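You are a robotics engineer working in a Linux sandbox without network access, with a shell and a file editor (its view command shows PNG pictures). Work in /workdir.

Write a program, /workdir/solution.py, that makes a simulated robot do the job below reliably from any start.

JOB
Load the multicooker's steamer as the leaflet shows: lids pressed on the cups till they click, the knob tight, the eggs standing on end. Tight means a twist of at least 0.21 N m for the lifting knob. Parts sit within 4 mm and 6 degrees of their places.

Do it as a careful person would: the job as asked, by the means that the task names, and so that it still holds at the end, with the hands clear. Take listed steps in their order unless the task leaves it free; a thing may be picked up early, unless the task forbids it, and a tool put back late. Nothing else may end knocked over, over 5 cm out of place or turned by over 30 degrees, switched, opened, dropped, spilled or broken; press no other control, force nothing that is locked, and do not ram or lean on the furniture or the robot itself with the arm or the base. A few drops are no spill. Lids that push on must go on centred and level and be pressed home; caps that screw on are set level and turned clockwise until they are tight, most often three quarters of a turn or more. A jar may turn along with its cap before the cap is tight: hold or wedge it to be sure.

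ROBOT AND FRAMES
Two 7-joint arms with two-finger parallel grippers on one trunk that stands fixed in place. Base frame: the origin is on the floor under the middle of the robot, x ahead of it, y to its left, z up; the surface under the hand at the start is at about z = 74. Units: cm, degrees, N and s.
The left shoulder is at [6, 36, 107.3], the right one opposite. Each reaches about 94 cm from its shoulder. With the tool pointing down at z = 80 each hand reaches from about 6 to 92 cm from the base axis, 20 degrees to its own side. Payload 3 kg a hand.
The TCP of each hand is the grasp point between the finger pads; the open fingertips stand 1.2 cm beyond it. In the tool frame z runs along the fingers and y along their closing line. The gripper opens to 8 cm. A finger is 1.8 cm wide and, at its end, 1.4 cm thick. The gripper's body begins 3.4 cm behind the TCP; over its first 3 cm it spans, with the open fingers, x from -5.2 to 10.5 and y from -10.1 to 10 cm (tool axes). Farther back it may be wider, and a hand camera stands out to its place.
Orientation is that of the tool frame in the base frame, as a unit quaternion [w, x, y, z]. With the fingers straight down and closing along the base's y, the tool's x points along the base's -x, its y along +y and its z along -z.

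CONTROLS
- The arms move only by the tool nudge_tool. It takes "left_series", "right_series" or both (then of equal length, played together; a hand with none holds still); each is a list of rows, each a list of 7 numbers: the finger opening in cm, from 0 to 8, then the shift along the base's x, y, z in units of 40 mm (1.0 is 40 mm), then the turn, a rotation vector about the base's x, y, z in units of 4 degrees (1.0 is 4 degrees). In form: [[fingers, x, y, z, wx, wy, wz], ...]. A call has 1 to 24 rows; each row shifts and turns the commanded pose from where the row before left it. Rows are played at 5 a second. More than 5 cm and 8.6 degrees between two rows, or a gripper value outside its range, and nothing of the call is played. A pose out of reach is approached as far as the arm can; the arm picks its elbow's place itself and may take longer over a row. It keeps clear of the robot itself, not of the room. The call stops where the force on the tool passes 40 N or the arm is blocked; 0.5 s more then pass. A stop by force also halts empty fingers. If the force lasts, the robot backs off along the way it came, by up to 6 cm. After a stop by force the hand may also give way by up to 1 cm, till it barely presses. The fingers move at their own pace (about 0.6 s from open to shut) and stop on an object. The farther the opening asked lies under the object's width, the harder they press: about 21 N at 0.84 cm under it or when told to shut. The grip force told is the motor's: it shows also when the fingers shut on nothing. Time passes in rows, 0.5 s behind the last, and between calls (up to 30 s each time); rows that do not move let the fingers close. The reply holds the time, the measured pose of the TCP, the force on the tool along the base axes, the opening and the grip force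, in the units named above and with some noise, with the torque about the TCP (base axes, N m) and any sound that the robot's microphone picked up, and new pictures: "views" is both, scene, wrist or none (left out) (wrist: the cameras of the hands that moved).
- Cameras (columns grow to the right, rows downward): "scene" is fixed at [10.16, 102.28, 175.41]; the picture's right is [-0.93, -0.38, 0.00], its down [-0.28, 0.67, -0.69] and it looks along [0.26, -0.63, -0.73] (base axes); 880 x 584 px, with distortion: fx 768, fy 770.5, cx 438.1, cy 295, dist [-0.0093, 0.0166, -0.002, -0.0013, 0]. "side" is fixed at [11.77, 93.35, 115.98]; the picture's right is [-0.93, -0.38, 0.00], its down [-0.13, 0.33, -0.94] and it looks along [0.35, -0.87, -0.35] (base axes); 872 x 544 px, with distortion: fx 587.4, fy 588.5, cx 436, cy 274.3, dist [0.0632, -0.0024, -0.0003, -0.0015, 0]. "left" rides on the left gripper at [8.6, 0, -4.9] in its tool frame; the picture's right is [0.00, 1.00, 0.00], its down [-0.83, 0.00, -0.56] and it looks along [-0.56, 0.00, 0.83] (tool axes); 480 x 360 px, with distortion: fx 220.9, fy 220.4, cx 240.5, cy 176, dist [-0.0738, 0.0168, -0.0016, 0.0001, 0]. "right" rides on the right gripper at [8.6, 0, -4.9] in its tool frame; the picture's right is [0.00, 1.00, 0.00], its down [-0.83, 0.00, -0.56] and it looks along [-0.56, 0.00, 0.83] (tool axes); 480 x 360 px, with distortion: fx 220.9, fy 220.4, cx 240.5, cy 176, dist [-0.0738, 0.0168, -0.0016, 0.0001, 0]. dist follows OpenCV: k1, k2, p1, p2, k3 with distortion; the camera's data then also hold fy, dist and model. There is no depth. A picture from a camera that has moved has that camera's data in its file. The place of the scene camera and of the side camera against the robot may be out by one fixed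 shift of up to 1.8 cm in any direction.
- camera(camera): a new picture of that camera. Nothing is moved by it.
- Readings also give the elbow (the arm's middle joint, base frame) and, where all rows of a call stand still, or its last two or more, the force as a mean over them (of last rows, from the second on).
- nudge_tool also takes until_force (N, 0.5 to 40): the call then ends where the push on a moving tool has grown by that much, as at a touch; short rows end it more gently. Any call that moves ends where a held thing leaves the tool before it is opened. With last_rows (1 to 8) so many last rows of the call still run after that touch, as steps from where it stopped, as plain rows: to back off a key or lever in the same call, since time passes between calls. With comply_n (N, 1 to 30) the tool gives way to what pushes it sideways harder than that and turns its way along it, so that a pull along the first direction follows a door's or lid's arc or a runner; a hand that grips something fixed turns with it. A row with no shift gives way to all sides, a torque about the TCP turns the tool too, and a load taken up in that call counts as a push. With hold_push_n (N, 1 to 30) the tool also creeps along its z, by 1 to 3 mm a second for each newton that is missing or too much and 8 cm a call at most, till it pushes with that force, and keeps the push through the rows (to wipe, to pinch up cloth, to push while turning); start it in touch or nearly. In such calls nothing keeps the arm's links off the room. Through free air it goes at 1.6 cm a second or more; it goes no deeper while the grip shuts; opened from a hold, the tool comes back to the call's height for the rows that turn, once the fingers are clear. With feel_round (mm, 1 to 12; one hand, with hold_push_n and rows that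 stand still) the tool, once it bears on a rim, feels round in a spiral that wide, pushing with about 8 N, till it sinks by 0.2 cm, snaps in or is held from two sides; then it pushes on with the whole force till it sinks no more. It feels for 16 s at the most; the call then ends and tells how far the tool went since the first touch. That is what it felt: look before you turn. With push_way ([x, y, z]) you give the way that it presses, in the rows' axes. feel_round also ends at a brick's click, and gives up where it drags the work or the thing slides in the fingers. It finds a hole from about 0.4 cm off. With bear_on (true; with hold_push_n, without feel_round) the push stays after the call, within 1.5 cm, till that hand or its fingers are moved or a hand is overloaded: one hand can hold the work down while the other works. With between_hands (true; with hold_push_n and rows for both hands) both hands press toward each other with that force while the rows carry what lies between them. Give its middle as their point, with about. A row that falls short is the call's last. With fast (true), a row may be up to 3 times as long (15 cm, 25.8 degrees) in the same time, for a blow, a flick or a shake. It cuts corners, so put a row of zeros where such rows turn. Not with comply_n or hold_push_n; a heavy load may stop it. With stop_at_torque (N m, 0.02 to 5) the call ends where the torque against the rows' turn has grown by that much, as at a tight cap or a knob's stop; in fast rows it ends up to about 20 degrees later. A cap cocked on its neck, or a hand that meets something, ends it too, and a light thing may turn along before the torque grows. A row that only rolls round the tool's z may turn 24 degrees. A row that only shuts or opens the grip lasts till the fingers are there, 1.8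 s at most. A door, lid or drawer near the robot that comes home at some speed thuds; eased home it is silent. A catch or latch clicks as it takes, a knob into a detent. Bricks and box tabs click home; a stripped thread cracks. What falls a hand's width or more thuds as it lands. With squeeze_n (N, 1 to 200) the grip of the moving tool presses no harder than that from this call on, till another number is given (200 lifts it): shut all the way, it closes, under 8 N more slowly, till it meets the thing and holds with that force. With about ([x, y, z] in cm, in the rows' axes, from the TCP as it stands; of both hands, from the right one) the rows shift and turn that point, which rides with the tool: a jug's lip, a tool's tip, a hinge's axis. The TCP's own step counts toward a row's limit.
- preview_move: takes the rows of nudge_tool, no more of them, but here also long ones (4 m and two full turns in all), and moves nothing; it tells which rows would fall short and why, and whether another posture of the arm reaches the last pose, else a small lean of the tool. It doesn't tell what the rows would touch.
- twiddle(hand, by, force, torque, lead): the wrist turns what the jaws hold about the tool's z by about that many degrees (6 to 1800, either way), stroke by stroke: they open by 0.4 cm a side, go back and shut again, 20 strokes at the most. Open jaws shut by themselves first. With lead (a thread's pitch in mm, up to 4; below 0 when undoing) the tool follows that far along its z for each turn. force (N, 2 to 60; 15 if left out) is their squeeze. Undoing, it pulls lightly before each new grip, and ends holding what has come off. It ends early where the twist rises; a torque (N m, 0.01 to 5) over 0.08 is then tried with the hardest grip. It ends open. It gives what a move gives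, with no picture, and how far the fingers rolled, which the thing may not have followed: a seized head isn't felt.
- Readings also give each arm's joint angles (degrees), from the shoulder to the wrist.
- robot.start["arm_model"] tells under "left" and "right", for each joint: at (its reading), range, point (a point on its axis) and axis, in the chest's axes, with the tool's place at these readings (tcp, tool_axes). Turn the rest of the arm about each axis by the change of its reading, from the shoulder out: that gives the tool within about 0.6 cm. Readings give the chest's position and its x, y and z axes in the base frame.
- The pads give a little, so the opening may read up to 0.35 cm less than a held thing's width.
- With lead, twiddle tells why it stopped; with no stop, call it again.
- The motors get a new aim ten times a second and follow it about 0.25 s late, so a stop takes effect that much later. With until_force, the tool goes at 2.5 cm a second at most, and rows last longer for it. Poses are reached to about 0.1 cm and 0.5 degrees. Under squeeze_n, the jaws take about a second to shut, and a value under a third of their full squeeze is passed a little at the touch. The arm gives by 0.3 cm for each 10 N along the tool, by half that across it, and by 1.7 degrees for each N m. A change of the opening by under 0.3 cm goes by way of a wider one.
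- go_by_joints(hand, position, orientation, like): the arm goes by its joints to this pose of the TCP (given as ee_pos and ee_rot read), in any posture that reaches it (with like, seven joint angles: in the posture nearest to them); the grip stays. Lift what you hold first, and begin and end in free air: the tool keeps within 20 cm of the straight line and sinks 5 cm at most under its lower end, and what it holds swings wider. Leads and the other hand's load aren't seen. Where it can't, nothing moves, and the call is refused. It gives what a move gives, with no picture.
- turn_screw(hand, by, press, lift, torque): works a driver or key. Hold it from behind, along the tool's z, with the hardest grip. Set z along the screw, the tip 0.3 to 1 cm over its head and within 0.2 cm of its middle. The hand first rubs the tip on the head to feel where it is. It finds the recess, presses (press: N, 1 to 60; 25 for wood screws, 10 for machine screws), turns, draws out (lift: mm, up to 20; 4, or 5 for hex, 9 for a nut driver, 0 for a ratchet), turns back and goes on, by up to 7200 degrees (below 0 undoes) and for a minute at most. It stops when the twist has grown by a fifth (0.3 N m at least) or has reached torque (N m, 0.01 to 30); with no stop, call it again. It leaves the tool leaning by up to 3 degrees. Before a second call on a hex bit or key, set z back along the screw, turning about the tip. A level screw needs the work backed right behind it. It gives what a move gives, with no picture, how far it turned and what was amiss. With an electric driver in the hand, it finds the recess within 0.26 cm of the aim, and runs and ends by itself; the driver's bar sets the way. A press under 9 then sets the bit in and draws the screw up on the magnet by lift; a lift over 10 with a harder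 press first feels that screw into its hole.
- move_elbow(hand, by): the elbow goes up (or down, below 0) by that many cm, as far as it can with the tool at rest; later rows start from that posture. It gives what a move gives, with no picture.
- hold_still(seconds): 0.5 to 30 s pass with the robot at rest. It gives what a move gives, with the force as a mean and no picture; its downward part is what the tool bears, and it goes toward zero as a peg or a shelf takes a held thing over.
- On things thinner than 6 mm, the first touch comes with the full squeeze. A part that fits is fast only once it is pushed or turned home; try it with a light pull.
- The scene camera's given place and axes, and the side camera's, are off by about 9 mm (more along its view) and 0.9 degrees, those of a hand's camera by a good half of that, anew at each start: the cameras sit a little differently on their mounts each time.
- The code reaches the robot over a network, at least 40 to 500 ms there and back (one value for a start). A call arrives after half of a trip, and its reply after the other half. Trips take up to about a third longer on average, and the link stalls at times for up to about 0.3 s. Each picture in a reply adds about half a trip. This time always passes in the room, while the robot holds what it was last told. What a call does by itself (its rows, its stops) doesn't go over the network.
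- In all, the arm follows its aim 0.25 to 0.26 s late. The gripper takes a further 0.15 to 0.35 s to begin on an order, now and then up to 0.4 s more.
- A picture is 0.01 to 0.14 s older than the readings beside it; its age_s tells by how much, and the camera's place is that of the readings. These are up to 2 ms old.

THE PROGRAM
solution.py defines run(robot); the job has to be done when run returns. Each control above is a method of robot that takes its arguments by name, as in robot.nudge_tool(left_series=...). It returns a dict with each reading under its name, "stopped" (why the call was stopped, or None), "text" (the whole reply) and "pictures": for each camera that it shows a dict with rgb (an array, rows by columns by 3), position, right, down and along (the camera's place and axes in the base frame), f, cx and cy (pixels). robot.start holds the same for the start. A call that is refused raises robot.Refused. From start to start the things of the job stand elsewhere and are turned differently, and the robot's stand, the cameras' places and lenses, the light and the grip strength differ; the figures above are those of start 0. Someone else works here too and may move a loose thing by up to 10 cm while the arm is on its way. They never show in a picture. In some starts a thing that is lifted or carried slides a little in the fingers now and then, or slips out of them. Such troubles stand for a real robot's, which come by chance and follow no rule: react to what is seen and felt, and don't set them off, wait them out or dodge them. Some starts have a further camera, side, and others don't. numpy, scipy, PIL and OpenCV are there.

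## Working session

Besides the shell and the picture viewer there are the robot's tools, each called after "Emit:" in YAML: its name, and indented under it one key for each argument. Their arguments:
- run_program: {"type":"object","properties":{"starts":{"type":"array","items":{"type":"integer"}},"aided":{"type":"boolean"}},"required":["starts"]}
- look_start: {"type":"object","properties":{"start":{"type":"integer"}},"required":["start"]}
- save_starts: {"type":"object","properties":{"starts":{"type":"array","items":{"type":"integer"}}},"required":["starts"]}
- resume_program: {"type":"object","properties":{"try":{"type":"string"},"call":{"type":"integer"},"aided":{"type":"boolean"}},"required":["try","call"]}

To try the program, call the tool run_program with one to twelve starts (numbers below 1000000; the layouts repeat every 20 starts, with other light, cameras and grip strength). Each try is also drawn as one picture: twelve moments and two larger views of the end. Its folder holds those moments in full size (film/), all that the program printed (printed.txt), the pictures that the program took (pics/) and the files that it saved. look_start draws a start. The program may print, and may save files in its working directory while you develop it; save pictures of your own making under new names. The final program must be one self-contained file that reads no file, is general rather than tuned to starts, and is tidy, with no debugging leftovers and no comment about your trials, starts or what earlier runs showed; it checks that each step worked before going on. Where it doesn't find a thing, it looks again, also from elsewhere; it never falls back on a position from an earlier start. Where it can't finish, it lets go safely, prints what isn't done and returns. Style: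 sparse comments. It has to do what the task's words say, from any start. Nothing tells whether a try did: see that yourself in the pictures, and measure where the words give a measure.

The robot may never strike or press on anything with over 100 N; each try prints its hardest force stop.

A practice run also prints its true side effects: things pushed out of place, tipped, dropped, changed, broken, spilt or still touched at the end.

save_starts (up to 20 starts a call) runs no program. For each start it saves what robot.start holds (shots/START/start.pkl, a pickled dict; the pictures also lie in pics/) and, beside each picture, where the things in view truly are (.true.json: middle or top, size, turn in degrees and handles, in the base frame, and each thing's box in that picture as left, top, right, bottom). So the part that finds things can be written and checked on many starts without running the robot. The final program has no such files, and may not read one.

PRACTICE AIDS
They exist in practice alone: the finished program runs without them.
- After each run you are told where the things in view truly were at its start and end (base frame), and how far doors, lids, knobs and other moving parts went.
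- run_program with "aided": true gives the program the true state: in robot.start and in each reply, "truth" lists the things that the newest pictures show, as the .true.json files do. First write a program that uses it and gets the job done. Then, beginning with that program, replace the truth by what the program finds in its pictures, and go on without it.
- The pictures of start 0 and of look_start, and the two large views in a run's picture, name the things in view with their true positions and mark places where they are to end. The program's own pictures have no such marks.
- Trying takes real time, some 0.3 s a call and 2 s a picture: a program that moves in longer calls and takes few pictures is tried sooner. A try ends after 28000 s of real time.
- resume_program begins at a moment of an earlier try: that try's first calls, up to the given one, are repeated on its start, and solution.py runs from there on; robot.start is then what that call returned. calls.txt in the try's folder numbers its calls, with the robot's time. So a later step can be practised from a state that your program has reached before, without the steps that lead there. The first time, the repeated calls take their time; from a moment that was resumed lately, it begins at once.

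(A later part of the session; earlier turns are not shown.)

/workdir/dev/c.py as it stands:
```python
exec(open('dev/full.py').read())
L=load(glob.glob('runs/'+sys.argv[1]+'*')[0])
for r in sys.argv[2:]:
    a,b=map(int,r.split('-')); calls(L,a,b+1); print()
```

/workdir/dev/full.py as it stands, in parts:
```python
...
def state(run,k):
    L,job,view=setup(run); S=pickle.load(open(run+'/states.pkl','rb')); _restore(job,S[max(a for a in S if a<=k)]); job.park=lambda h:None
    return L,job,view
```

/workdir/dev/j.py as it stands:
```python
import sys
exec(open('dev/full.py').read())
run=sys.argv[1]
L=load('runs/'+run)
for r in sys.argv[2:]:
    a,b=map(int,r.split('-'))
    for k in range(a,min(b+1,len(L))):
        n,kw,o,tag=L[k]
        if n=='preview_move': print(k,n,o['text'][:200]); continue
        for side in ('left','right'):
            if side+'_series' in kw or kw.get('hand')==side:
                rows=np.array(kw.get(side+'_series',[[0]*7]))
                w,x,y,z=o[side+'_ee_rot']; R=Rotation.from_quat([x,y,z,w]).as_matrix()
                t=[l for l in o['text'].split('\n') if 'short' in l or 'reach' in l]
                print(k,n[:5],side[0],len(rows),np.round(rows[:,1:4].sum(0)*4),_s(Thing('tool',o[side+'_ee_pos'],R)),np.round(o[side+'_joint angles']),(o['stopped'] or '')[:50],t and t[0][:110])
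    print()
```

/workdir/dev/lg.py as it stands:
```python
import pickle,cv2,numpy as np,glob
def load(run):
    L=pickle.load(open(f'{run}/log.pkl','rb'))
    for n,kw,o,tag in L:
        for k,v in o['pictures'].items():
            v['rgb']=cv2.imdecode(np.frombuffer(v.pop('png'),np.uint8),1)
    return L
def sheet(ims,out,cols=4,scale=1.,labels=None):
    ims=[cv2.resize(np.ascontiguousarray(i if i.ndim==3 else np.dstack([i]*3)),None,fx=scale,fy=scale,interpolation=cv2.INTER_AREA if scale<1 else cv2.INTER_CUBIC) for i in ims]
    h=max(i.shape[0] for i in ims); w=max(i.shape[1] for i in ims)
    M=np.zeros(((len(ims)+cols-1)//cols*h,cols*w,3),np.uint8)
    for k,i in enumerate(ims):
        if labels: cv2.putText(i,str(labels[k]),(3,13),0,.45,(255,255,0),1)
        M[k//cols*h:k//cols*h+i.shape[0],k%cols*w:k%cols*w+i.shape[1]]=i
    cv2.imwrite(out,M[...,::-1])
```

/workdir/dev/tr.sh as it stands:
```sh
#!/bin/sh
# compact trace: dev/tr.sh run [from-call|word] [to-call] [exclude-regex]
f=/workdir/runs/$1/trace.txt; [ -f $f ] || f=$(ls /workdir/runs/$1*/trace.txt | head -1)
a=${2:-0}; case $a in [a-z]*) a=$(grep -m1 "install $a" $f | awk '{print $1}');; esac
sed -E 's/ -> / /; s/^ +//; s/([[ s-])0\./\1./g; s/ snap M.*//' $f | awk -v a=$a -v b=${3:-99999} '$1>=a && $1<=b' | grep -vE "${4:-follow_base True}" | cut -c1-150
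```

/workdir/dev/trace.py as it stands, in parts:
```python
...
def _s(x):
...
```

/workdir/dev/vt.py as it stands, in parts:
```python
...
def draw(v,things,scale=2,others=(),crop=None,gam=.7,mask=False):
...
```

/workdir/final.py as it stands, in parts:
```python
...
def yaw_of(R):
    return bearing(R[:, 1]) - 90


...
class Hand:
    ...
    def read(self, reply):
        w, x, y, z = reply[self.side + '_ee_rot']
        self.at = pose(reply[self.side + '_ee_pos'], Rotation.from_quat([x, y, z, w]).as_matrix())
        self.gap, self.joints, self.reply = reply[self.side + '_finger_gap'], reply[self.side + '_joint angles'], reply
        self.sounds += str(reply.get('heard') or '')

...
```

Emit:
run_program:
  starts: [60,61,63,65,69,70,72,74]
  aided: true

```text
start 60: the program ran to its end; ended at 5227 s after 1322 calls; force stops 0; side effects: st sleeve on the floor; picture: runs/026_start60/film.png
truly, at the start (base frame, cm): steamer base middle [49.8, 4.1, 79.7], turned -41.0 degrees; pudding cup middle [29.7, 19.4, 76.1], turned 39.0 degrees; pudding cup middle [35.5, 52.2, 76.1], turned -6.0 degrees; pudding cup middle [32.2, 40.8, 76.1], turned 28.0 degrees; pudding cup middle [37.1, 30.2, 76.1], turned -125.0 degrees; spacer sleeve middle [54.5, 47.1, 77.4], turned 78.0 degrees; egg rack middle [52.5, 33.6, 75.0], turned -91.0 degrees; brown egg middle [45.6, -18.7, 77.5], turned -91.0 degrees; brown egg middle [45.5, -25.5, 77.5], turned -91.0 degrees; brown egg middle [45.4, -32.3, 77.5], turned -91.0 degrees; brown egg middle [52.4, -18.8, 77.5], turned -91.0 degrees; brown egg middle [52.3, -25.6, 77.5], turned -91.0 degrees; brown egg middle [52.2, -32.4, 77.5], turned -91.0 degrees; cup lid middle [26.5, -12.5, 75.1],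 turned -19.0 degrees; cup lid middle [28.9, -22.5, 75.1], turned -120.0 degrees; cup lid middle [29.5, 4.5, 75.1], turned 147.0 degrees
truly, at the end (base frame, cm): steamer base middle [45.9, -4.6, 79.7], turned -42.0 degrees; pudding cup middle [51.4, -4.3, 76.5], turned -14.0 degrees; pudding cup middle [45.6, 1.0, 76.5], turned -79.0 degrees; pudding cup middle [40.3, -4.8, 76.5], turned -115.0 degrees; pudding cup middle [46.1, -10.1, 76.5], turned 152.0 degrees; spacer sleeve middle [51.6, 52.5, 1.3], turned 164.0 degrees; egg rack middle [52.5, 33.6, 75.0], turned -91.0 degrees; brown egg middle [45.6, -18.7, 77.5], turned -91.0 degrees; brown egg middle [45.5, -25.5, 77.5], turned -91.0 degrees; brown egg middle [45.4, -32.3, 77.5], turned -91.0 degrees; brown egg middle [52.4, -18.8, 77.5], turned -91.0 degrees; brown egg middle [52.3, -25.6, 77.5], turned -91.0 degrees; brown egg middle [52.2, -32.4, 77.5], turned -91.0 degrees; cup lid middle [46.1, -10.1, 79.2], turned -3.0 degrees; cup lid middle [40.3, -4.8, 79.2], turned -74.0 degrees; cup lid middle [45.6, 1.0, 79.2], turned 132.0 degrees
Trying again: the sleeve slipped out of the fingers.
Trying again: the sleeve was not where it had been.
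Giving up: the sleeve could not be put in its place.
Not done: 1 rack(s) not in place, 6 egg(s) not in place, 1 sleeve(s) not in place, 1 knob(s) not in place, knob not tight.

start 61: the program ran to its end; ended at 2657 s after 910 calls; force stops 0; side effects: none; picture: runs/026_start61/film.png
truly, at the start (base frame, cm): steamer base middle [51.7, 8.8, 79.7], turned -85.0 degrees; pudding cup middle [35.8, 18.8, 76.1], turned 156.0 degrees; pudding cup middle [35.7, 53.8, 76.1], turned 92.0 degrees; pudding cup middle [35.6, 35.6, 76.1], turned 29.0 degrees; pudding cup middle [37.7, 44.7, 76.1], turned -102.0 degrees; spacer sleeve middle [25.9, 34.1, 77.4], turned -28.0 degrees; egg rack middle [55.4, 35.5, 75.0], turned 139.0 degrees; brown egg middle [52.2, -7.8, 77.5], turned -102.0 degrees; brown egg middle [50.9, -14.5, 77.5], turned -102.0 degrees; brown egg middle [49.5, -21.1, 77.5], turned -102.0 degrees; brown egg middle [58.9, -9.2, 77.5], turned -102.0 degrees; brown egg middle [57.5, -15.9, 77.5], turned -102.0 degrees; brown egg middle [56.2, -22.5, 77.5], turned -102.0 degrees; cup lid middle [29.9, -6.7, 75.1], turned -103.0 degrees; cup lid middle [29.3, -18.4, 75.1], turned -109.0 degrees; cup lid middle [33.6, 5.7, 75.1], turned 4.0 degrees
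truly, at the end (base frame, cm): steamer base middle [51.7, 9.0, 79.7], turned -84.0 degrees; pudding cup middle [56.0, 5.5, 76.5], turned 135.0 degrees; pudding cup middle [47.2, 12.5, 76.5], turned -1.0 degrees; pudding cup middle [48.1, 4.6, 76.5], turned -46.0 degrees; pudding cup middle [55.3, 13.3, 76.5], turned 123.0 degrees; spacer sleeve middle [51.6, 8.9, 79.0], turned -51.0 degrees; egg rack middle [51.7, 9.0, 83.4], turned 96.0 degrees; brown egg middle [56.7, 12.6, 84.2], turned -157.0 degrees; brown egg middle [58.4, -1.1, 76.2], turned -41.0 degrees; brown egg middle [42.0, -11.2, 76.1], turned -143.0 degrees; brown egg middle [51.0, 15.1, 84.2], turned -60.0 degrees; brown egg middle [57.3, 6.5, 84.2], turned -57.0 degrees; brown egg middle [46.0, 11.5, 84.2], turned -114.0 degrees; cup lid middle [55.3, 13.3, 79.2], turned -87.0 degrees; cup lid middle [47.2, 12.5, 79.2], turned -33.0 degrees; cup lid middle [56.0, 5.5, 79.2], turned -1.0 degrees
Trying again: the rack slipped out of the fingers.
Trying again: the knob slipped out of the fingers.
Trying again: the egg does not sit right.
Trying again: the egg slipped out of the fingers.
Trying again: the egg slipped out of the fingers.
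Trying again: the fingers met something over the egg.
Trying again: the fingers met something over the egg.
Trying again: the fingers met something over the egg.
Trying again: the fingers met something over the egg.
Trying again: the fingers met something over the egg.
Trying again: the fingers met something over the egg.
Trying again: the fingers met something over the egg.
Trying again: the fingers met something over the egg.
Trying again: the fingers met something over the egg.
Trying again: the fingers met something over the egg.
Trying again: the fingers met something over the egg.
Trying again: the fingers met something over the egg.
Trying again: the fingers met something over the egg.
Trying again: the fingers met something over the egg.
Trying again: the fingers met something over the egg.
Trying again: the fingers met something over the egg.
Giving up: the egg could not be put in its place.
Not done: 2 egg(s) not in place.

start 63: the program ran to its end; ended at 1706 s after 579 calls; force stops 0; side effects: none; picture: runs/026_start63/film.png
truly, at the start (base frame, cm): steamer base middle [47.0, 11.1, 79.7], turned 89.0 degrees; pudding cup middle [29.6, 19.1, 76.1], turned -41.0 degrees; pudding cup middle [29.9, 43.7, 76.1], turned 132.0 degrees; pudding cup middle [46.3, 27.9, 76.1], turned 156.0 degrees; pudding cup middle [32.6, 34.8, 76.1], turned -65.0 degrees; spacer sleeve middle [41.0, 44.8, 77.4], turned -139.0 degrees; egg rack middle [61.3, 39.1, 75.0], turned 175.0 degrees; brown egg middle [48.8, -5.2, 77.5], turned -90.0 degrees; brown egg middle [48.9, -12.0, 77.5], turned -90.0 degrees; brown egg middle [48.9, -18.8, 77.5], turned -90.0 degrees; brown egg middle [55.6, -5.2, 77.5], turned -90.0 degrees; brown egg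 middle [55.7, -12.0, 77.5], turned -90.0 degrees; brown egg middle [55.7, -18.8, 77.5], turned -90.0 degrees; cup lid middle [34.7, -6.8, 75.1], turned 90.0 degrees; cup lid middle [26.7, -14.9, 75.1], turned -103.0 degrees; cup lid middle [31.0, 3.1, 75.1], turned -2.0 degrees
truly, at the end (base frame, cm): steamer base middle [47.1, 11.1, 79.7], turned 88.0 degrees; pudding cup middle [50.9, 7.1, 76.5], turned -22.0 degrees; pudding cup middle [43.1, 7.3, 76.5], turned 20.0 degrees; pudding cup middle [51.2, 15.0, 76.5], turned -166.0 degrees; pudding cup middle [43.3, 15.2, 76.5], turned -66.0 degrees; spacer sleeve middle [47.1, 11.2, 79.0], turned 180.0 degrees; egg rack middle [47.1, 11.2, 83.4], turned 148.0 degrees; brown egg middle [52.6, 14.0, 84.2], turned -161.0 degrees; brown egg middle [47.3, 17.4, 84.2], turned -21.0 degrees; brown egg middle [52.3, 7.9, 84.2], turned -141.0 degrees; brown egg middle [41.6, 8.3, 84.2], turned 142.0 degrees; brown egg middle [46.8, 5.0, 84.2], turned -71.0 degrees; brown egg middle [41.8, 14.5, 84.2], turned -141.0 degrees; cup lid middle [50.9, 7.1, 79.2], turned 118.0 degrees; cup lid middle [43.1, 7.3, 79.2], turned -134.0 degrees; cup lid middle [51.2, 15.0, 79.2], turned -2.0 degrees
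Trying again: the rack did not go into its place.
Trying again: the left arm could not get out of the way.
Trying again: the rack did not go into its place.
The steamer is loaded.

start 65: the program ran to its end; ended at 5145 s after 1275 calls; force stops 0; side effects: none; picture: runs/026_start65/film.png
truly, at the start (base frame, cm): steamer base middle [48.5, 4.7, 79.7], turned -91.0 degrees; pudding cup middle [36.0, 30.1, 76.1], turned 168.0 degrees; pudding cup middle [28.0, 39.1, 76.1], turned 100.0 degrees; pudding cup middle [28.4, 12.9, 76.1], turned 49.0 degrees; pudding cup middle [29.5, 51.4, 76.1], turned -142.0 degrees; spacer sleeve middle [27.1, 27.0, 77.4], turned 93.0 degrees; egg rack middle [51.9, 41.6, 75.0], turned 104.0 degrees; brown egg middle [53.7, -11.5, 77.5], turned -91.0 degrees; brown egg middle [53.5, -18.3, 77.5], turned -91.0 degrees; brown egg middle [53.4, -25.1, 77.5], turned -91.0 degrees; brown egg middle [60.5, -11.6, 77.5], turned -91.0 degrees; brown egg middle [60.3, -18.4, 77.5], turned -91.0 degrees; brown egg middle [57.4, -36.4, 76.8], turned 58.0 degrees; cup lid middle [28.5, -3.1, 75.1], turned -99.0 degrees; cup lid middle [29.0, -20.6, 75.1], turned 95.0 degrees; cup lid middle [33.4, -11.6, 75.1], turned -75.0 degrees
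truly, at the end (base frame, cm): steamer base middle [48.5, 4.7, 79.7], turned -91.0 degrees; pudding cup middle [52.4, 0.8, 76.5], turned 96.0 degrees; pudding cup middle [44.4, 0.9, 76.5], turned -41.0 degrees; pudding cup middle [52.5, 8.5, 76.5], turned 33.0 degrees; pudding cup middle [44.5, 8.7, 76.5], turned 177.0 degrees; spacer sleeve middle [48.5, 4.7, 79.0], turned 62.0 degrees; egg rack middle [48.5, 4.7, 83.4], turned 89.0 degrees; brown egg middle [53.7, -11.5, 77.5], turned -91.0 degrees; brown egg middle [53.5, -18.3, 77.5], turned -91.0 degrees; brown egg middle [53.4, -25.1, 77.5], turned -91.0 degrees; brown egg middle [60.5, -11.6, 77.5], turned -91.0 degrees; brown egg middle [60.3, -18.4, 77.5], turned -91.0 degrees; brown egg middle [57.4, -36.4, 76.8], turned 58.0 degrees; cup lid middle [52.5, 8.5, 79.2], turned -101.0 degrees; cup lid middle [52.4, 0.8, 79.2], turned -76.0 degrees; cup lid middle [44.5, 8.7, 79.2], turned -125.0 degrees
Trying again: the knob slipped out of the fingers.
Trying again: the knob was not where it had been.
Trying again: the knob was not where it had been.
Trying again: the knob was not where it had been.
Trying again: the knob was not where it had been.
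Giving up: the knob could not be put in its place.
Not done: 6 egg(s) not in place, 1 knob(s) not in place, knob not tight.

start 69: the program ran to its end; ended at 2447 s after 678 calls; force stops 0; side effects: none; picture: runs/026_start69/film.png
truly, at the start (base frame, cm): steamer base middle [54.9, 0.0, 79.7], turned 78.0 degrees; pudding cup middle [38.1, 5.4, 76.1], turned 17.0 degrees; pudding cup middle [26.0, 21.6, 76.1], turned 93.0 degrees; pudding cup middle [34.2, 17.7, 76.1], turned -64.0 degrees; pudding cup middle [40.5, 41.8, 76.1], turned 81.0 degrees; spacer sleeve middle [29.7, 6.5, 77.4], turned -24.0 degrees; egg rack middle [52.6, 25.7, 75.0], turned 102.0 degrees; brown egg middle [53.2, -17.0, 77.5], turned -103.0 degrees; brown egg middle [51.7, -23.6, 77.5], turned -103.0 degrees; brown egg middle [50.1, -30.2, 77.5], turned -103.0 degrees; brown egg middle [59.9, -18.5, 77.5], turned -103.0 degrees; brown egg middle [58.3, -25.2, 77.5], turned -103.0 degrees; brown egg middle [44.4, -40.6, 76.8], turned -94.0 degrees; cup lid middle [36.0, -17.8, 75.1], turned -77.0 degrees; cup lid middle [27.4, -23.2, 75.1], turned -120.0 degrees; cup lid middle [31.8, -5.6, 75.1], turned -19.0 degrees
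truly, at the end (base frame, cm): steamer base middle [54.9, 0.0, 79.7], turned 78.0 degrees; pudding cup middle [59.6, 3.0, 76.5], turned 25.0 degrees; pudding cup middle [50.2, -3.0, 76.5], turned 101.0 degrees; pudding cup middle [57.9, -4.6, 76.5], turned -77.0 degrees; pudding cup middle [51.9, 4.7, 76.5], turned 60.0 degrees; spacer sleeve middle [54.8, 0.0, 79.0], turned -15.0 degrees; egg rack middle [54.8, 0.0, 83.4], turned 78.0 degrees; brown egg middle [60.7, 2.0, 84.2], turned -175.0 degrees; brown egg middle [59.4, -4.1, 84.2], turned 145.0 degrees; brown egg middle [50.2, 4.2, 84.2], turned -126.0 degrees; brown egg middle [62.0, -11.1, 76.2], turned 5.0 degrees; brown egg middle [56.1, 6.1, 84.2], turned -5.0 degrees; brown egg middle [53.5, -6.0, 84.2], turned -35.0 degrees; cup lid middle [57.9, -4.6, 79.2], turned -149.0 degrees; cup lid middle [50.2, -3.0, 79.2], turned -163.0 degrees; cup lid middle [59.6, 3.0, 79.2], turned -21.0 degrees
Trying again: the cup slipped out of the fingers.
Trying again: the left arm fell short.
Trying again: the rack slipped out of the fingers.
Trying again: the egg slipped out of the fingers.
Trying again: no way was found to move the egg.
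Trying again: no way was found to move the egg.
Trying again: no way was found to move the egg.
Trying again: no way was found to move the egg.
Trying again: no way was found to move the egg.
Trying again: no way was found to move the egg.
Trying again: no way was found to move the egg.
Trying again: no way was found to move the egg.
Trying again: no way was found to move the egg.
Trying again: no way was found to move the egg.
Trying again: no way was found to move the egg.
Trying again: no way was found to move the egg.
Trying again: no way was found to move the egg.
Trying again: no way was found to move the egg.
Trying again: no way was found to move the egg.
Trying again: no way was found to move the egg.
Giving up: the egg could not be put in its place.
Not done: 1 egg(s) not in place.

start 70: the program ran to its end; ended at 2848 s after 903 calls; force stops 0; side effects: none; picture: runs/026_start70/film.png
truly, at the start (base frame, cm): steamer base middle [70.9, 12.6, 79.7], turned 17.0 degrees; pudding cup middle [42.5, 11.5, 76.1], turned 168.0 degrees; pudding cup middle [53.2, 47.6, 76.1], turned 140.0 degrees; pudding cup middle [47.3, 21.2, 76.1], turned -90.0 degrees; pudding cup middle [43.1, 32.1, 76.1], turned -179.0 degrees; spacer sleeve middle [52.6, 39.3, 77.4], turned -174.0 degrees; egg rack middle [77.5, 36.8, 75.0], turned 86.0 degrees; brown egg middle [66.3, -12.4, 77.5], turned -100.0 degrees; brown egg middle [65.1, -19.1, 77.5], turned -100.0 degrees; brown egg middle [63.9, -25.8, 77.5], turned -100.0 degrees; brown egg middle [73.0, -13.7, 77.5], turned -100.0 degrees; brown egg middle [71.8, -20.4, 77.5], turned -100.0 degrees; brown egg middle [65.5, -43.2, 76.2], turned -78.0 degrees; cup lid middle [41.3, -1.8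, 75.1], turned 50.0 degrees; cup lid middle [42.8, -12.8, 75.1], turned -75.0 degrees; cup lid middle [50.8, -3.3, 75.1], turned 135.0 degrees
truly, at the end (base frame, cm): steamer base middle [70.9, 12.7, 79.7], turned 18.0 degrees; pudding cup middle [73.5, 17.6, 76.5], turned 126.0 degrees; pudding cup middle [65.9, 15.2, 76.5], turned 27.0 degrees; pudding cup middle [75.8, 10.1, 76.5], turned -74.0 degrees; pudding cup middle [68.2, 7.7, 76.5], turned -131.0 degrees; spacer sleeve middle [70.8, 12.6, 79.0], turned 163.0 degrees; egg rack middle [70.9, 12.6, 83.4], turned 78.0 degrees; brown egg middle [69.5, 6.6, 84.2], turned -116.0 degrees; brown egg middle [65.0, 10.8, 84.2], turned 68.0 degrees; brown egg middle [72.2, 18.7, 84.2], turned 80.0 degrees; brown egg middle [76.8, 14.5, 84.2], turned -34.0 degrees; brown egg middle [75.4, 8.4, 84.2], turned -23.0 degrees; brown egg middle [66.3, 16.8, 84.2], turned -131.0 degrees; cup lid middle [73.5, 17.6, 79.2], turned 148.0 degrees; cup lid middle [65.9, 15.2, 79.2], turned -4.0 degrees; cup lid middle [75.8, 10.1, 79.2], turned 132.0 degrees
Trying again: the lid is not between the fingers.
Trying again: the rack slipped out of the fingers.
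Trying again: the knob slipped out of the fingers.
Trying again: the egg slipped out of the fingers.
Trying again: the egg slipped out of the fingers.
Trying again: the egg does not sit right.
Trying again: the egg is not between the fingers.
Trying again: the egg is not between the fingers.
Trying again: the egg does not sit right.
The steamer is loaded.

start 72: the program ran to its end; ended at 1302 s after 479 calls; force stops 0; side effects: none; picture: runs/026_start72/film.png
truly, at the start (base frame, cm): steamer base middle [76.6, 14.5, 79.7], turned -160.0 degrees; pudding cup middle [60.1, 55.6, 76.1], turned -14.0 degrees; pudding cup middle [61.7, 43.3, 76.1], turned -169.0 degrees; pudding cup middle [58.9, 24.5, 76.1], turned -3.0 degrees; pudding cup middle [66.3, 34.3, 76.1], turned -81.0 degrees; spacer sleeve middle [57.9, 13.0, 77.4], turned -171.0 degrees; egg rack middle [82.6, 41.8, 75.0], turned 168.0 degrees; brown egg middle [73.8, -2.6, 77.5], turned -94.0 degrees; brown egg middle [73.3, -9.4, 77.5], turned -94.0 degrees; brown egg middle [72.8, -16.2, 77.5], turned -94.0 degrees; brown egg middle [80.6, -3.1, 77.5], turned -94.0 degrees; brown egg middle [80.1, -9.9, 77.5], turned -94.0 degrees; brown egg middle [65.4, -30.2, 76.8], turned 116.0 degrees; cup lid middle [53.8, -1.4, 75.1], turned 179.0 degrees; cup lid middle [53.0, -11.4, 75.1], turned -110.0 degrees; cup lid middle [62.7, -2.0, 75.1], turned 172.0 degrees
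truly, at the end (base frame, cm): steamer base middle [76.6, 14.5, 79.7], turned -160.0 degrees; pudding cup middle [71.5, 17.0, 76.5], turned -15.0 degrees; pudding cup middle [74.1, 9.5, 76.5], turned -132.0 degrees; pudding cup middle [81.6, 12.1, 76.5], turned 17.0 degrees; pudding cup middle [79.0, 19.6, 76.5], turned -152.0 degrees; spacer sleeve middle [76.5, 14.5, 79.0], turned -171.0 degrees; egg rack middle [76.5, 14.5, 83.4], turned 139.0 degrees; brown egg middle [82.4, 16.6, 84.2], turned -35.0 degrees; brown egg middle [77.7, 20.6, 84.2], turned -115.0 degrees; brown egg middle [81.2, 10.5, 84.2], turned -145.0 degrees; brown egg middle [75.4, 8.4, 84.2], turned -105.0 degrees; brown egg middle [71.8, 18.6, 84.2], turned -135.0 degrees; brown egg middle [70.6, 12.5, 84.2], turned 117.0 degrees; cup lid middle [79.0, 19.6, 79.2], turned -92.0 degrees; cup lid middle [71.5, 17.0, 79.2], turned -111.0 degrees; cup lid middle [81.6, 12.1, 79.2], turned 151.0 degrees
Trying again: the cup slipped out of the fingers.
Trying again: the lid is not between the fingers.
The steamer is loaded.

start 74: the program ran to its end; ended at 2024 s after 669 calls; force stops 0; side effects: none; picture: runs/026_start74/film.png
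truly, at the start (base frame, cm): steamer base middle [53.5, 6.4, 79.7], turned 90.0 degrees; pudding cup middle [32.4, 19.7, 76.1], turned 4.0 degrees; pudding cup middle [35.2, 6.7, 76.1], turned 43.0 degrees; pudding cup middle [44.8, 39.9, 76.1], turned -72.0 degrees; pudding cup middle [48.2, 22.8, 76.1], turned -98.0 degrees; spacer sleeve middle [35.6, 31.2, 77.4], turned -15.0 degrees; egg rack middle [62.8, 30.9, 75.0], turned -83.0 degrees; brown egg middle [54.2, -22.9, 77.5], turned -68.0 degrees; brown egg middle [56.8, -29.2, 77.5], turned -68.0 degrees; brown egg middle [59.4, -35.5, 77.5], turned -68.0 degrees; brown egg middle [60.5, -20.4, 77.5], turned -68.0 degrees; brown egg middle [63.1, -26.7, 77.5], turned -68.0 degrees; brown egg middle [65.7, -33.0, 77.5], turned -68.0 degrees; cup lid middle [41.0, -14.8, 75.1], turned 130.0 degrees; cup lid middle [31.6, -17.8, 75.1], turned -99.0 degrees; cup lid middle [31.1, -4.5, 75.1], turned 168.0 degrees
truly, at the end (base frame, cm): steamer base middle [53.4, 6.4, 79.7], turned 89.0 degrees; pudding cup middle [49.4, 2.4, 76.5], turned 13.0 degrees; pudding cup middle [57.4, 2.4, 76.5], turned 42.0 degrees; pudding cup middle [49.4, 10.4, 76.5], turned -83.0 degrees; pudding cup middle [57.5, 10.2, 76.5], turned -49.0 degrees; spacer sleeve middle [53.4, 6.4, 79.0], turned -57.0 degrees; egg rack middle [53.4, 6.4, 83.4], turned -90.0 degrees; brown egg middle [53.5, 12.6, 84.2], turned 82.0 degrees; brown egg middle [48.1, 9.5, 84.2], turned -38.0 degrees; brown egg middle [53.4, 0.2, 84.2], turned -20.0 degrees; brown egg middle [58.8, 9.5, 84.2], turned -68.0 degrees; brown egg middle [58.8, 3.3, 84.2], turned 172.0 degrees; brown egg middle [48.1, 3.3, 84.2], turned -48.0 degrees; cup lid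 middle [57.5, 10.2, 79.2], turned 160.0 degrees; cup lid middle [49.4, 10.4, 79.2], turned -40.0 degrees; cup lid middle [57.4, 2.4, 79.2], turned -141.0 degrees
Trying again: the rack did not go into its place.
Trying again: the rack did not go into its place.
Trying again: the rack did not go into its place.
Trying again: the rack slipped out of the fingers.
Trying again: the rack slipped out of the fingers.
Trying again: the rack did not go into its place.
Trying again: the rack is not between the fingers.
The steamer is loaded.
```

```bash
cd /workdir; grep "FORCED" runs/026_*/trace.txt | cut -c10-130; dev/tr.sh 026_start60 sleeve 300 | cut -c1-150 | head -40
```

```text
start60/trace.txt:210 FORCED DROP sleeve[61.39 47.00 75.76] gap 0.00 heard 
start61/trace.txt:248 FORCED DROP rack[39.70 24.09 78.33] t0.2 y-2.5 gap 0.00 heard 
start61/trace.txt:290 FORCED DROP knob[38.10 -30.85 75.84] gap 3.00 heard 
start61/trace.txt:386 FORCED DROP egg[52.86 -5.70 76.49] gap 4.34 heard 
start61/trace.txt:457 FORCED DROP egg[54.18 -3.45 79.12] t0.1 gap 3.05 heard 
start61/trace.txt:521 FORCED DROP egg[42.34 -11.89 76.49] gap 3.01 heard 
start65/trace.txt:256 FORCED DROP knob[39.55 -4.98 78.31] gap 0.01 heard 
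start69/trace.txt:115 FORCED DROP cup[29.55 15.48 75.83] gap 4.12 heard 
start69/trace.txt:268 FORCED DROP rack[53.23 18.71 79.58] y35.6 gap 0.00 heard 
start69/trace.txt:315 FORCED DROP knob[26.65 -36.58 75.81] t0.1 gap 3.04 heard 
start69/trace.txt:386 FORCED DROP egg[59.05 -13.45 76.48] gap 2.48 heard 
start70/trace.txt:244 FORCED DROP rack[75.27 28.81 83.30] y22.7 gap 0.00 heard 
start70/trace.txt:292 FORCED DROP knob[43.80 -15.66 77.04] gap 0.00 heard 
start70/trace.txt:345 FORCED DROP egg[70.66 -3.76 76.45] gap 3.03 heard 
start70/trace.txt:369 FORCED DROP egg[57.66 -16.86 76.45] gap 2.75 heard 
start70/trace.txt:429 FORCED DROP egg[64.87 -14.10 76.45] gap 4.77 heard 
start72/trace.txt:258 FORCED DROP knob[63.39 -7.96 75.83] gap 3.06 heard 
start72/trace.txt:340 FORCED DROP egg[73.34 -9.40 78.70] gap 4.33 heard 
start74/trace.txt:194 FORCED DROP sleeve[39.60 25.59 75.85] gap 2.34 heard 
start74/trace.txt:310 FORCED DROP rack[48.35 26.04 75.85] y-25.0 gap 0.00 heard 
start74/trace.txt:341 FORCED DROP rack[48.53 25.30 75.85] y33.3 gap 0.02 heard 
start74/trace.txt:472 FORCED DROP knob[37.80 -37.77 75.85] gap 3.07 heard 
202 examine 1v lid[40.14 -4.81 77.99] t0.4 s.78 off[-.04 -.00 -.07] ERR[-.15 -.02 -.06] T0
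202 install sleeve 594s
203 route Plan(2.0 left sleeve grasp<55 47 80 y0 p0> release<46 -5 82 y-44 p0>)
205 spot sleeve[54.34 46.99 73.96] s.61 ERR[-.16 -.11 -.04] T0
209 pick sleeve[-.03 -.01 6.28] t179.8 gap 2.39
210 FORCED DROP sleeve[61.39 47.00 75.76] gap .00 heard 
212 search sleeve, [62.15 43.68 79.06]
218 locate sleeve x0  cpu14
218 examine 2v sleeve[45.76 -4.62 75.56] off[.00 .00 .00]
221 locate sleeve x0  cpu32
221 examine 3v sleeve[45.74 -4.62 75.76] s-.02 off[-.01 .00 .20]
226 locate sleeve x0  cpu6
226 locate sleeve x3 sleeve[20.46 12.55 74.98] t86.7 s.47 cpu96
236 locate sleeve x0 
248 locate sleeve x0 
257 locate sleeve x0 
264 locate sleeve x0  cpu9
264 locate sleeve x0  cpu114
264 search sleeve, [45.76 -4.62 73.96]
266 unwind right
272 locate sleeve x1 sleeve[44.05 -3.07 75.17] t88.0 s.46 cpu17
272 examine 2v sleeve[45.85 -4.68 76.56] t1.3 s.04 off[.03 -.03 1.00]
278 locate sleeve x0 
281 unwind left
285 locate sleeve x0  cpu35
285 examine 3v sleeve[45.77 -4.69 76.76] t0.8 s.01 off[.01 -.03 1.20]
290 locate sleeve x0  cpu5
290 locate sleeve x3 sleeve[15.23 58.18 76.08] t104.1 s.48 cpu100
```

```bash
cd /workdir && dev/tr.sh 026_start61 egg 640 "follow_base|check_grip|1v" | cut -c1-150 | tail -62
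```

```text
426 locate egg x1 egg[47.71 14.00 85.46] t100.3 s.51 ERR[-.55 -.17 .76] T6 cpu7
426 spot egg[51.18 15.11 81.44] t5.6 s.80 ERR[-.00 .01 .07] T6 cpu7
431 pick egg[.35 -.02 3.40] t172.8 gap 4.31 cpu9
437 seat True off[-.05 -.01 .05]  M0.05
447 examine 3v egg[50.95 15.11 81.42] t0.9 s.79 off[-.03 -.00 .03] ERR[-.01 -.01 .05] T1
447 install egg 1361s
448 route Plan(3.9 left egg grasp<51 -14 78 y-60 p0> release<57 6 85 y-54 p0>) cpu5
451 spot egg[50.94 -14.50 74.71] s.83 ERR[.04 .00 .05] T0
455 pick egg[.04 -.02 3.48] t179.5 gap 4.32
457 FORCED DROP egg[54.18 -3.45 79.12] t0.1 gap 3.05 heard 
460 search egg, [57.41  6.25 88.14]
466 locate egg x2 egg[72.19 -.80 76.11] t83.1 s.60 cpu18
466 examine 2v egg[58.07 6.32 81.48] t13.3 s.20 off[.14 -.08 .02]
466 examine 2v egg[46.07 11.30 81.41] t4.8 s.30 off[-.04 .02 .02]
466 examine 2v egg[52.28 3.00 81.97] t4.4 s.19 off[-.03 .03 .57]
466 examine 2v egg[46.80 5.35 81.40] t4.6 s.10 off[-.00 -.05 .01]
472 unwind left
476 locate egg x1 egg[56.54 -3.20 76.18] t88.6 s.74 ERR[.00 .04 .05] T91 cpu12
481 route Plan(3.7 left egg grasp<58 -16 78 y-100 p0> release<57 6 85 y-54 p0>) cpu6
484 spot egg[57.57 -15.86 74.71] s.81 ERR[.07 .04 .05] T0
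491 pick egg[-.00 -.00 3.43] t179.7 gap 4.33
498 seat True off[.01 -.01 -.05]  M-.02
509 examine 3v egg[57.27 6.39 81.36] t1.2 s.83 off[-.00 .02 -.03] ERR[.02 .02 -.00] T0
509 install egg 1538s
512 unwind left
513 route Plan(4.5 right egg grasp<50 -21 78 y20 p-8> release<46 12 85 y6 p-8>) cpu4
515 spot egg[49.54 -21.11 74.71] s.81 ERR[-.06 -.01 .05] T0
520 pick egg[.49 .00 3.33] t171.5 gap 4.32
521 FORCED DROP egg[42.34 -11.89 76.49] gap 3.01 heard 
524 search egg, [38.65  6.53 79.48]
530 locate egg x0  cpu15
530 examine 2v egg[45.69 11.35 81.59] t7.7 s.11 off[.02 -.04 .18]
530 examine 2v egg[52.80 2.73 81.59] t10.5 s.13 off[-.00 -.02 .16]
530 examine 2v egg[46.76 5.48 81.40] t3.5 s.19 off[.04 -.02 .01]
533 locate egg x2 egg[58.13 27.73 74.04] s.59 cpu38
533 examine 3v egg[46.06 11.43 81.54] t2.3 s.13 off[-.07 -.04 .15]
533 examine 3v egg[52.47 2.47 81.61] t7.7 s.16 off[.02 .04 .20]
533 examine 3v egg[46.72 5.24 81.54] t2.8 s.19 off[-.03 -.03 .15]
540 locate egg x1 egg[42.52 -13.93 75.51] t75.8 s.67 ERR[-.05 -.03 .11] T76 cpu3
542 unwind right
543 route Plan(4.5 right egg grasp<56 -22 78 y20 p-8> release<46 12 85 y6 p-8>)
545 spot egg[56.19 -22.49 74.71] s.64 ERR[-.01 .01 .05] T0
553 pick egg[.46 -.01 3.29] t171.8 gap 4.31
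560 seat True off[.01 -.05 -.00]  M-.01
572 examine 3v egg[45.93 11.39 81.41] t1.4 s.80 off[-.04 -.04 .02] ERR[-.08 .06 .05] T0
572 install egg 1734s
573 route Plan(13.0 right egg grasp<42 -11 76 y102 p51> release<52 3 85 y46 p-25>)
585 locate egg x1 egg[42.57 -13.86 75.43] t74.6 s.76 ERR[-.05 .01 .08] T76 cpu5
585 spot egg[42.57 -13.86 75.43] t74.6 s.76 ERR[-.05 .01 .08] T76 cpu5
590 pick RAISED Mishap('the fingers met something over the egg')
593 route Plan(11.8 right egg grasp<42 -11 76 y103 p50> release<52 3 85 y46 p-25>)
599 unwind right
606 locate egg x1 egg[42.57 -13.90 75.55] t76.1 s.79 ERR[-.05 -.01 .13] T76 cpu6
606 spot egg[42.57 -13.90 75.55] t76.1 s.79 ERR[-.05 -.01 .13] T76 cpu6
610 pick RAISED Mishap('the fingers met something over the egg')
613 route Plan(13.1 right egg grasp<42 -11 76 y103 p51> release<52 3 85 y46 p-25>)
619 unwind right
626 locate egg x1 egg[42.55 -13.90 75.44] t75.2 s.76 ERR[-.05 -.02 .07] T76 cpu4
626 spot egg[42.55 -13.90 75.44] t75.2 s.76 ERR[-.05 -.02 .07] T76 cpu4
630 pick RAISED Mishap('the fingers met something over the egg')
632 review 
640 route Plan(9.5 right egg grasp<42 -11 76 y103 p47> release<52 3 85 y46 p-25>)
```

```bash
cd /workdir; python3 dev/c.py 026_start61 584-591 | cut -c1-220; python3 dev/j.py 026_start61 585-590 | cut -c1-200; python3 - <<'EOF'
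exec(open('/workdir/dev/full.py').read())
from PIL import Image
L,job,view=state('runs/026_start61',580)
print([_s(t) for t in job.loose], job.tray.p, yaw_of(job.tray.R))
print([(t['centre'],t['tilt']) for t in L[585][2]['truth'] if t['name']=='brown egg'])
ks=[k for k in range(574,592) if L[k][2].get('pictures')]; print(ks)
Image.fromarray(np.hstack([draw(view(k),job.loose,scale=1.2) for k in ks[:3]])).save('view/a.png')
EOF
```

```text
584 1764s nudge r 9 g6.0 [ 1.53  7.39 -3.25] {} -> [ 41.89 -10.69  83.59] y101.6 gap 6.09 F [-0.5 -0.3  0. ]  
585 1765s nudge r 1 g6.0 [0. 0. 0.] {'views': 'wrist'} -> [ 41.89 -10.69  83.6 ] y101.6 gap 6.09 F [-0.12 -0.16 -0.12]  
586 1772s nudge r 4 g6.0 [-0.08  0.02 -3.27] {'until_force': 8} -> [ 41.59 -10.62  80.19] y103.1 gap 6.09 F [ 0.8  0.4 -1.2]  
587 1774s nudge r 3 g6.0 [ 0.22 -0.05  0.14] {'until_force': 8} -> [ 41.92 -10.68  80.38] y103.0 gap 6.09 F [-0.2 -0.5 -0.8]  
588 1776s nudge r 11 g6.0 [-0.09  0.02 -4.05] {'until_force': 5} -> [ 41.93 -10.69  78.18] y103.0 gap 6.09 F [ 0.9 -0.6 -0.2] stopped in row 8 (right hand): the force on the tool changed 
589 1777s nudge r 13 g6.0 [-0.1   0.03 -1.85] {'until_force': 5} -> [ 41.91 -10.72  77.95] y103.1 gap 6.09 F [-1.2 -0.2  1.9] stopped in row 4 (right hand): the force on the tool changed 
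590 1778s nudge r 12 g6.0 [-0.08  0.06 -1.62] {'until_force': 5} -> [ 41.88 -10.7   77.93] y103.2 gap 6.09 F [-1.8 -1.8  1.8] stopped in row 2 (right hand): the force on the tool changed 
591 1779s nudge r 2 g6.0 [0. 0. 0.] {'squeeze_n': 200} -> [ 41.84 -10.78  77.95] y103.1 gap 6.09 F [-1.03 -1.54  1.42]  

585 nudge r 1 [0. 0. 0.] <42 -11 84 y102 p51> [  5.  35.  46. 124. -58.  87. -12.]  []
586 nudge r 4 [-0.  0. -3.] <42 -11 80 y103 p50> [  6.  40.  44. 124. -62.  85. -10.]  []
587 nudge r 3 [ 0. -0.  0.] <42 -11 80 y103 p49> [  6.  39.  45. 124. -62.  84. -10.]  []
588 nudge r 11 [-0.  0. -4.] <42 -11 78 y103 p50> [  7.  42.  42. 123. -64.  84.  -8.] stopped in row 8 (right hand): the force on the to []
589 nudge r 13 [-0.  0. -2.] <42 -11 78 y103 p49> [  7.  42.  42. 123. -64.  83.  -8.] stopped in row 4 (right hand): the force on the to []
590 nudge r 12 [-0.  0. -2.] <42 -11 78 y103 p49> [  7.  42.  42. 123. -64.  83.  -8.] stopped in row 2 (right hand): the force on the to []

['egg[56.54 -3.20 76.18] t88.6 s0.74', 'egg[42.52 -13.93 75.51] t75.8 s0.67'] [ 54.   -15.    74.04] 78.0
[([56.6, 12.6, 84.2], 0), ([58.4, -1.1, 76.2], 91), ([42.0, -11.2, 76.1], 76), ([51.0, 15.1, 84.2], 1), ([57.3, 6.4, 84.2], 0), ([46.0, 11.4, 84.2], 0)]
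[577, 581, 585]
```

View /workdir/view/a.png

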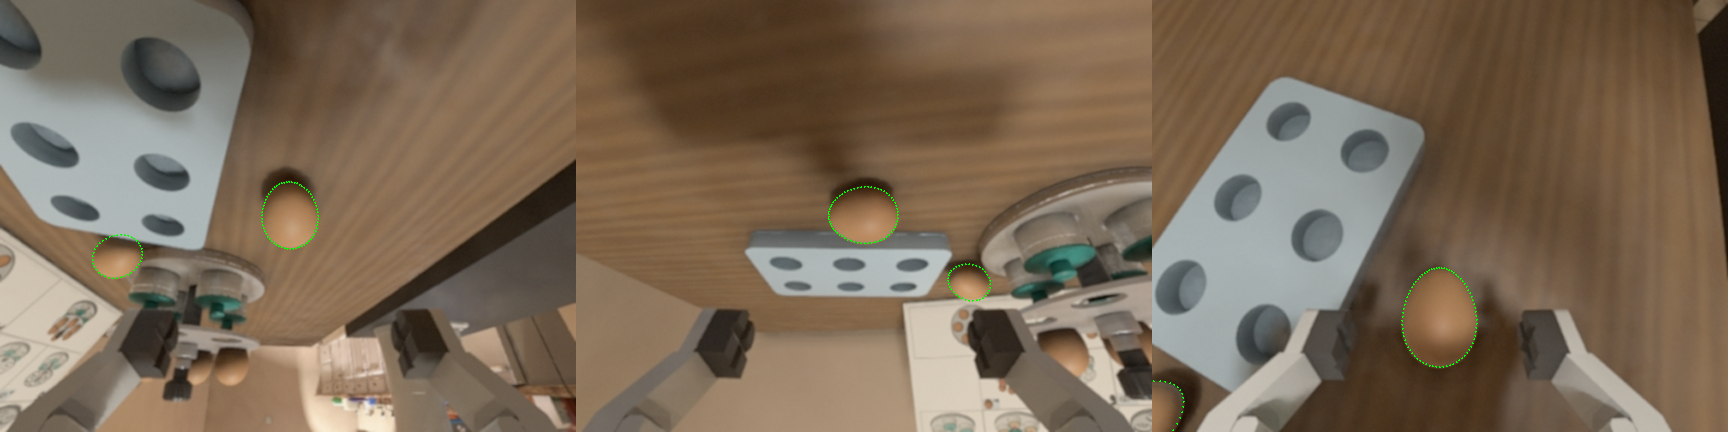

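```bash
cd /workdir; wc -l src/*.py; ls; cat build.sh; cat src/a_head.py
```

```text
   55 src/a_head.py
  447 src/b_vision.py
  226 src/c_motion.py
  914 src/d_job.py
 1642 total
__pycache__
build.sh
data
dev
final.py
pics
runs
shots
solution.py
src
src_019
src_022
src_024
start0
summ.py
view
#!/bin/sh
cd /workdir
cat src/[a-d]_*.py > final.py
if [ "$1" = final ]; then cp final.py solution.py; else cat final.py dev/logger.py dev/trace.py > solution.py; fi
python3 -m py_compile solution.py && wc -l final.py
"""Loads the two-tier steamer: cups, lids, sleeve, rack, knob, eggs. Lengths in cm, angles in degrees."""
from collections import namedtuple
from functools import cached_property
from itertools import product, takewhile

import cv2
import numpy as np
from scipy import ndimage
from scipy.optimize import least_squares
from scipy.spatial.transform import Rotation

UP = np.array([0., 0., 1.])


def unit(v):
    return v / (np.linalg.norm(v, axis=-1, keepdims=True) + 1e-12)


def norm(v):
    return float(np.linalg.norm(v))


def wrap(angle, period=360):
    return (angle + period / 2) % period - period / 2


def bearing(v):
    return float(np.degrees(np.arctan2(v[1], v[0])))


def polar(radius, angle, z=0.):
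    a = np.radians(angle)
    return np.stack(np.broadcast_arrays(radius * np.cos(a), radius * np.sin(a), z), -1)


def turn(vector):
    return Rotation.from_rotvec(np.radians(vector)).as_matrix()


def turn_of(R):
    return np.degrees(Rotation.from_matrix(R).as_rotvec())


def spin(yaw):
    return turn(UP * yaw)


def tool(yaw, pitch=0.):
    """Fingers down; a positive pitch points them back under the camera."""
    return spin(yaw) @ turn([0, pitch, 0]) @ np.diag([-1., 1., -1.])


def yaw_of(R):
    return bearing(R[:, 1]) - 90
```

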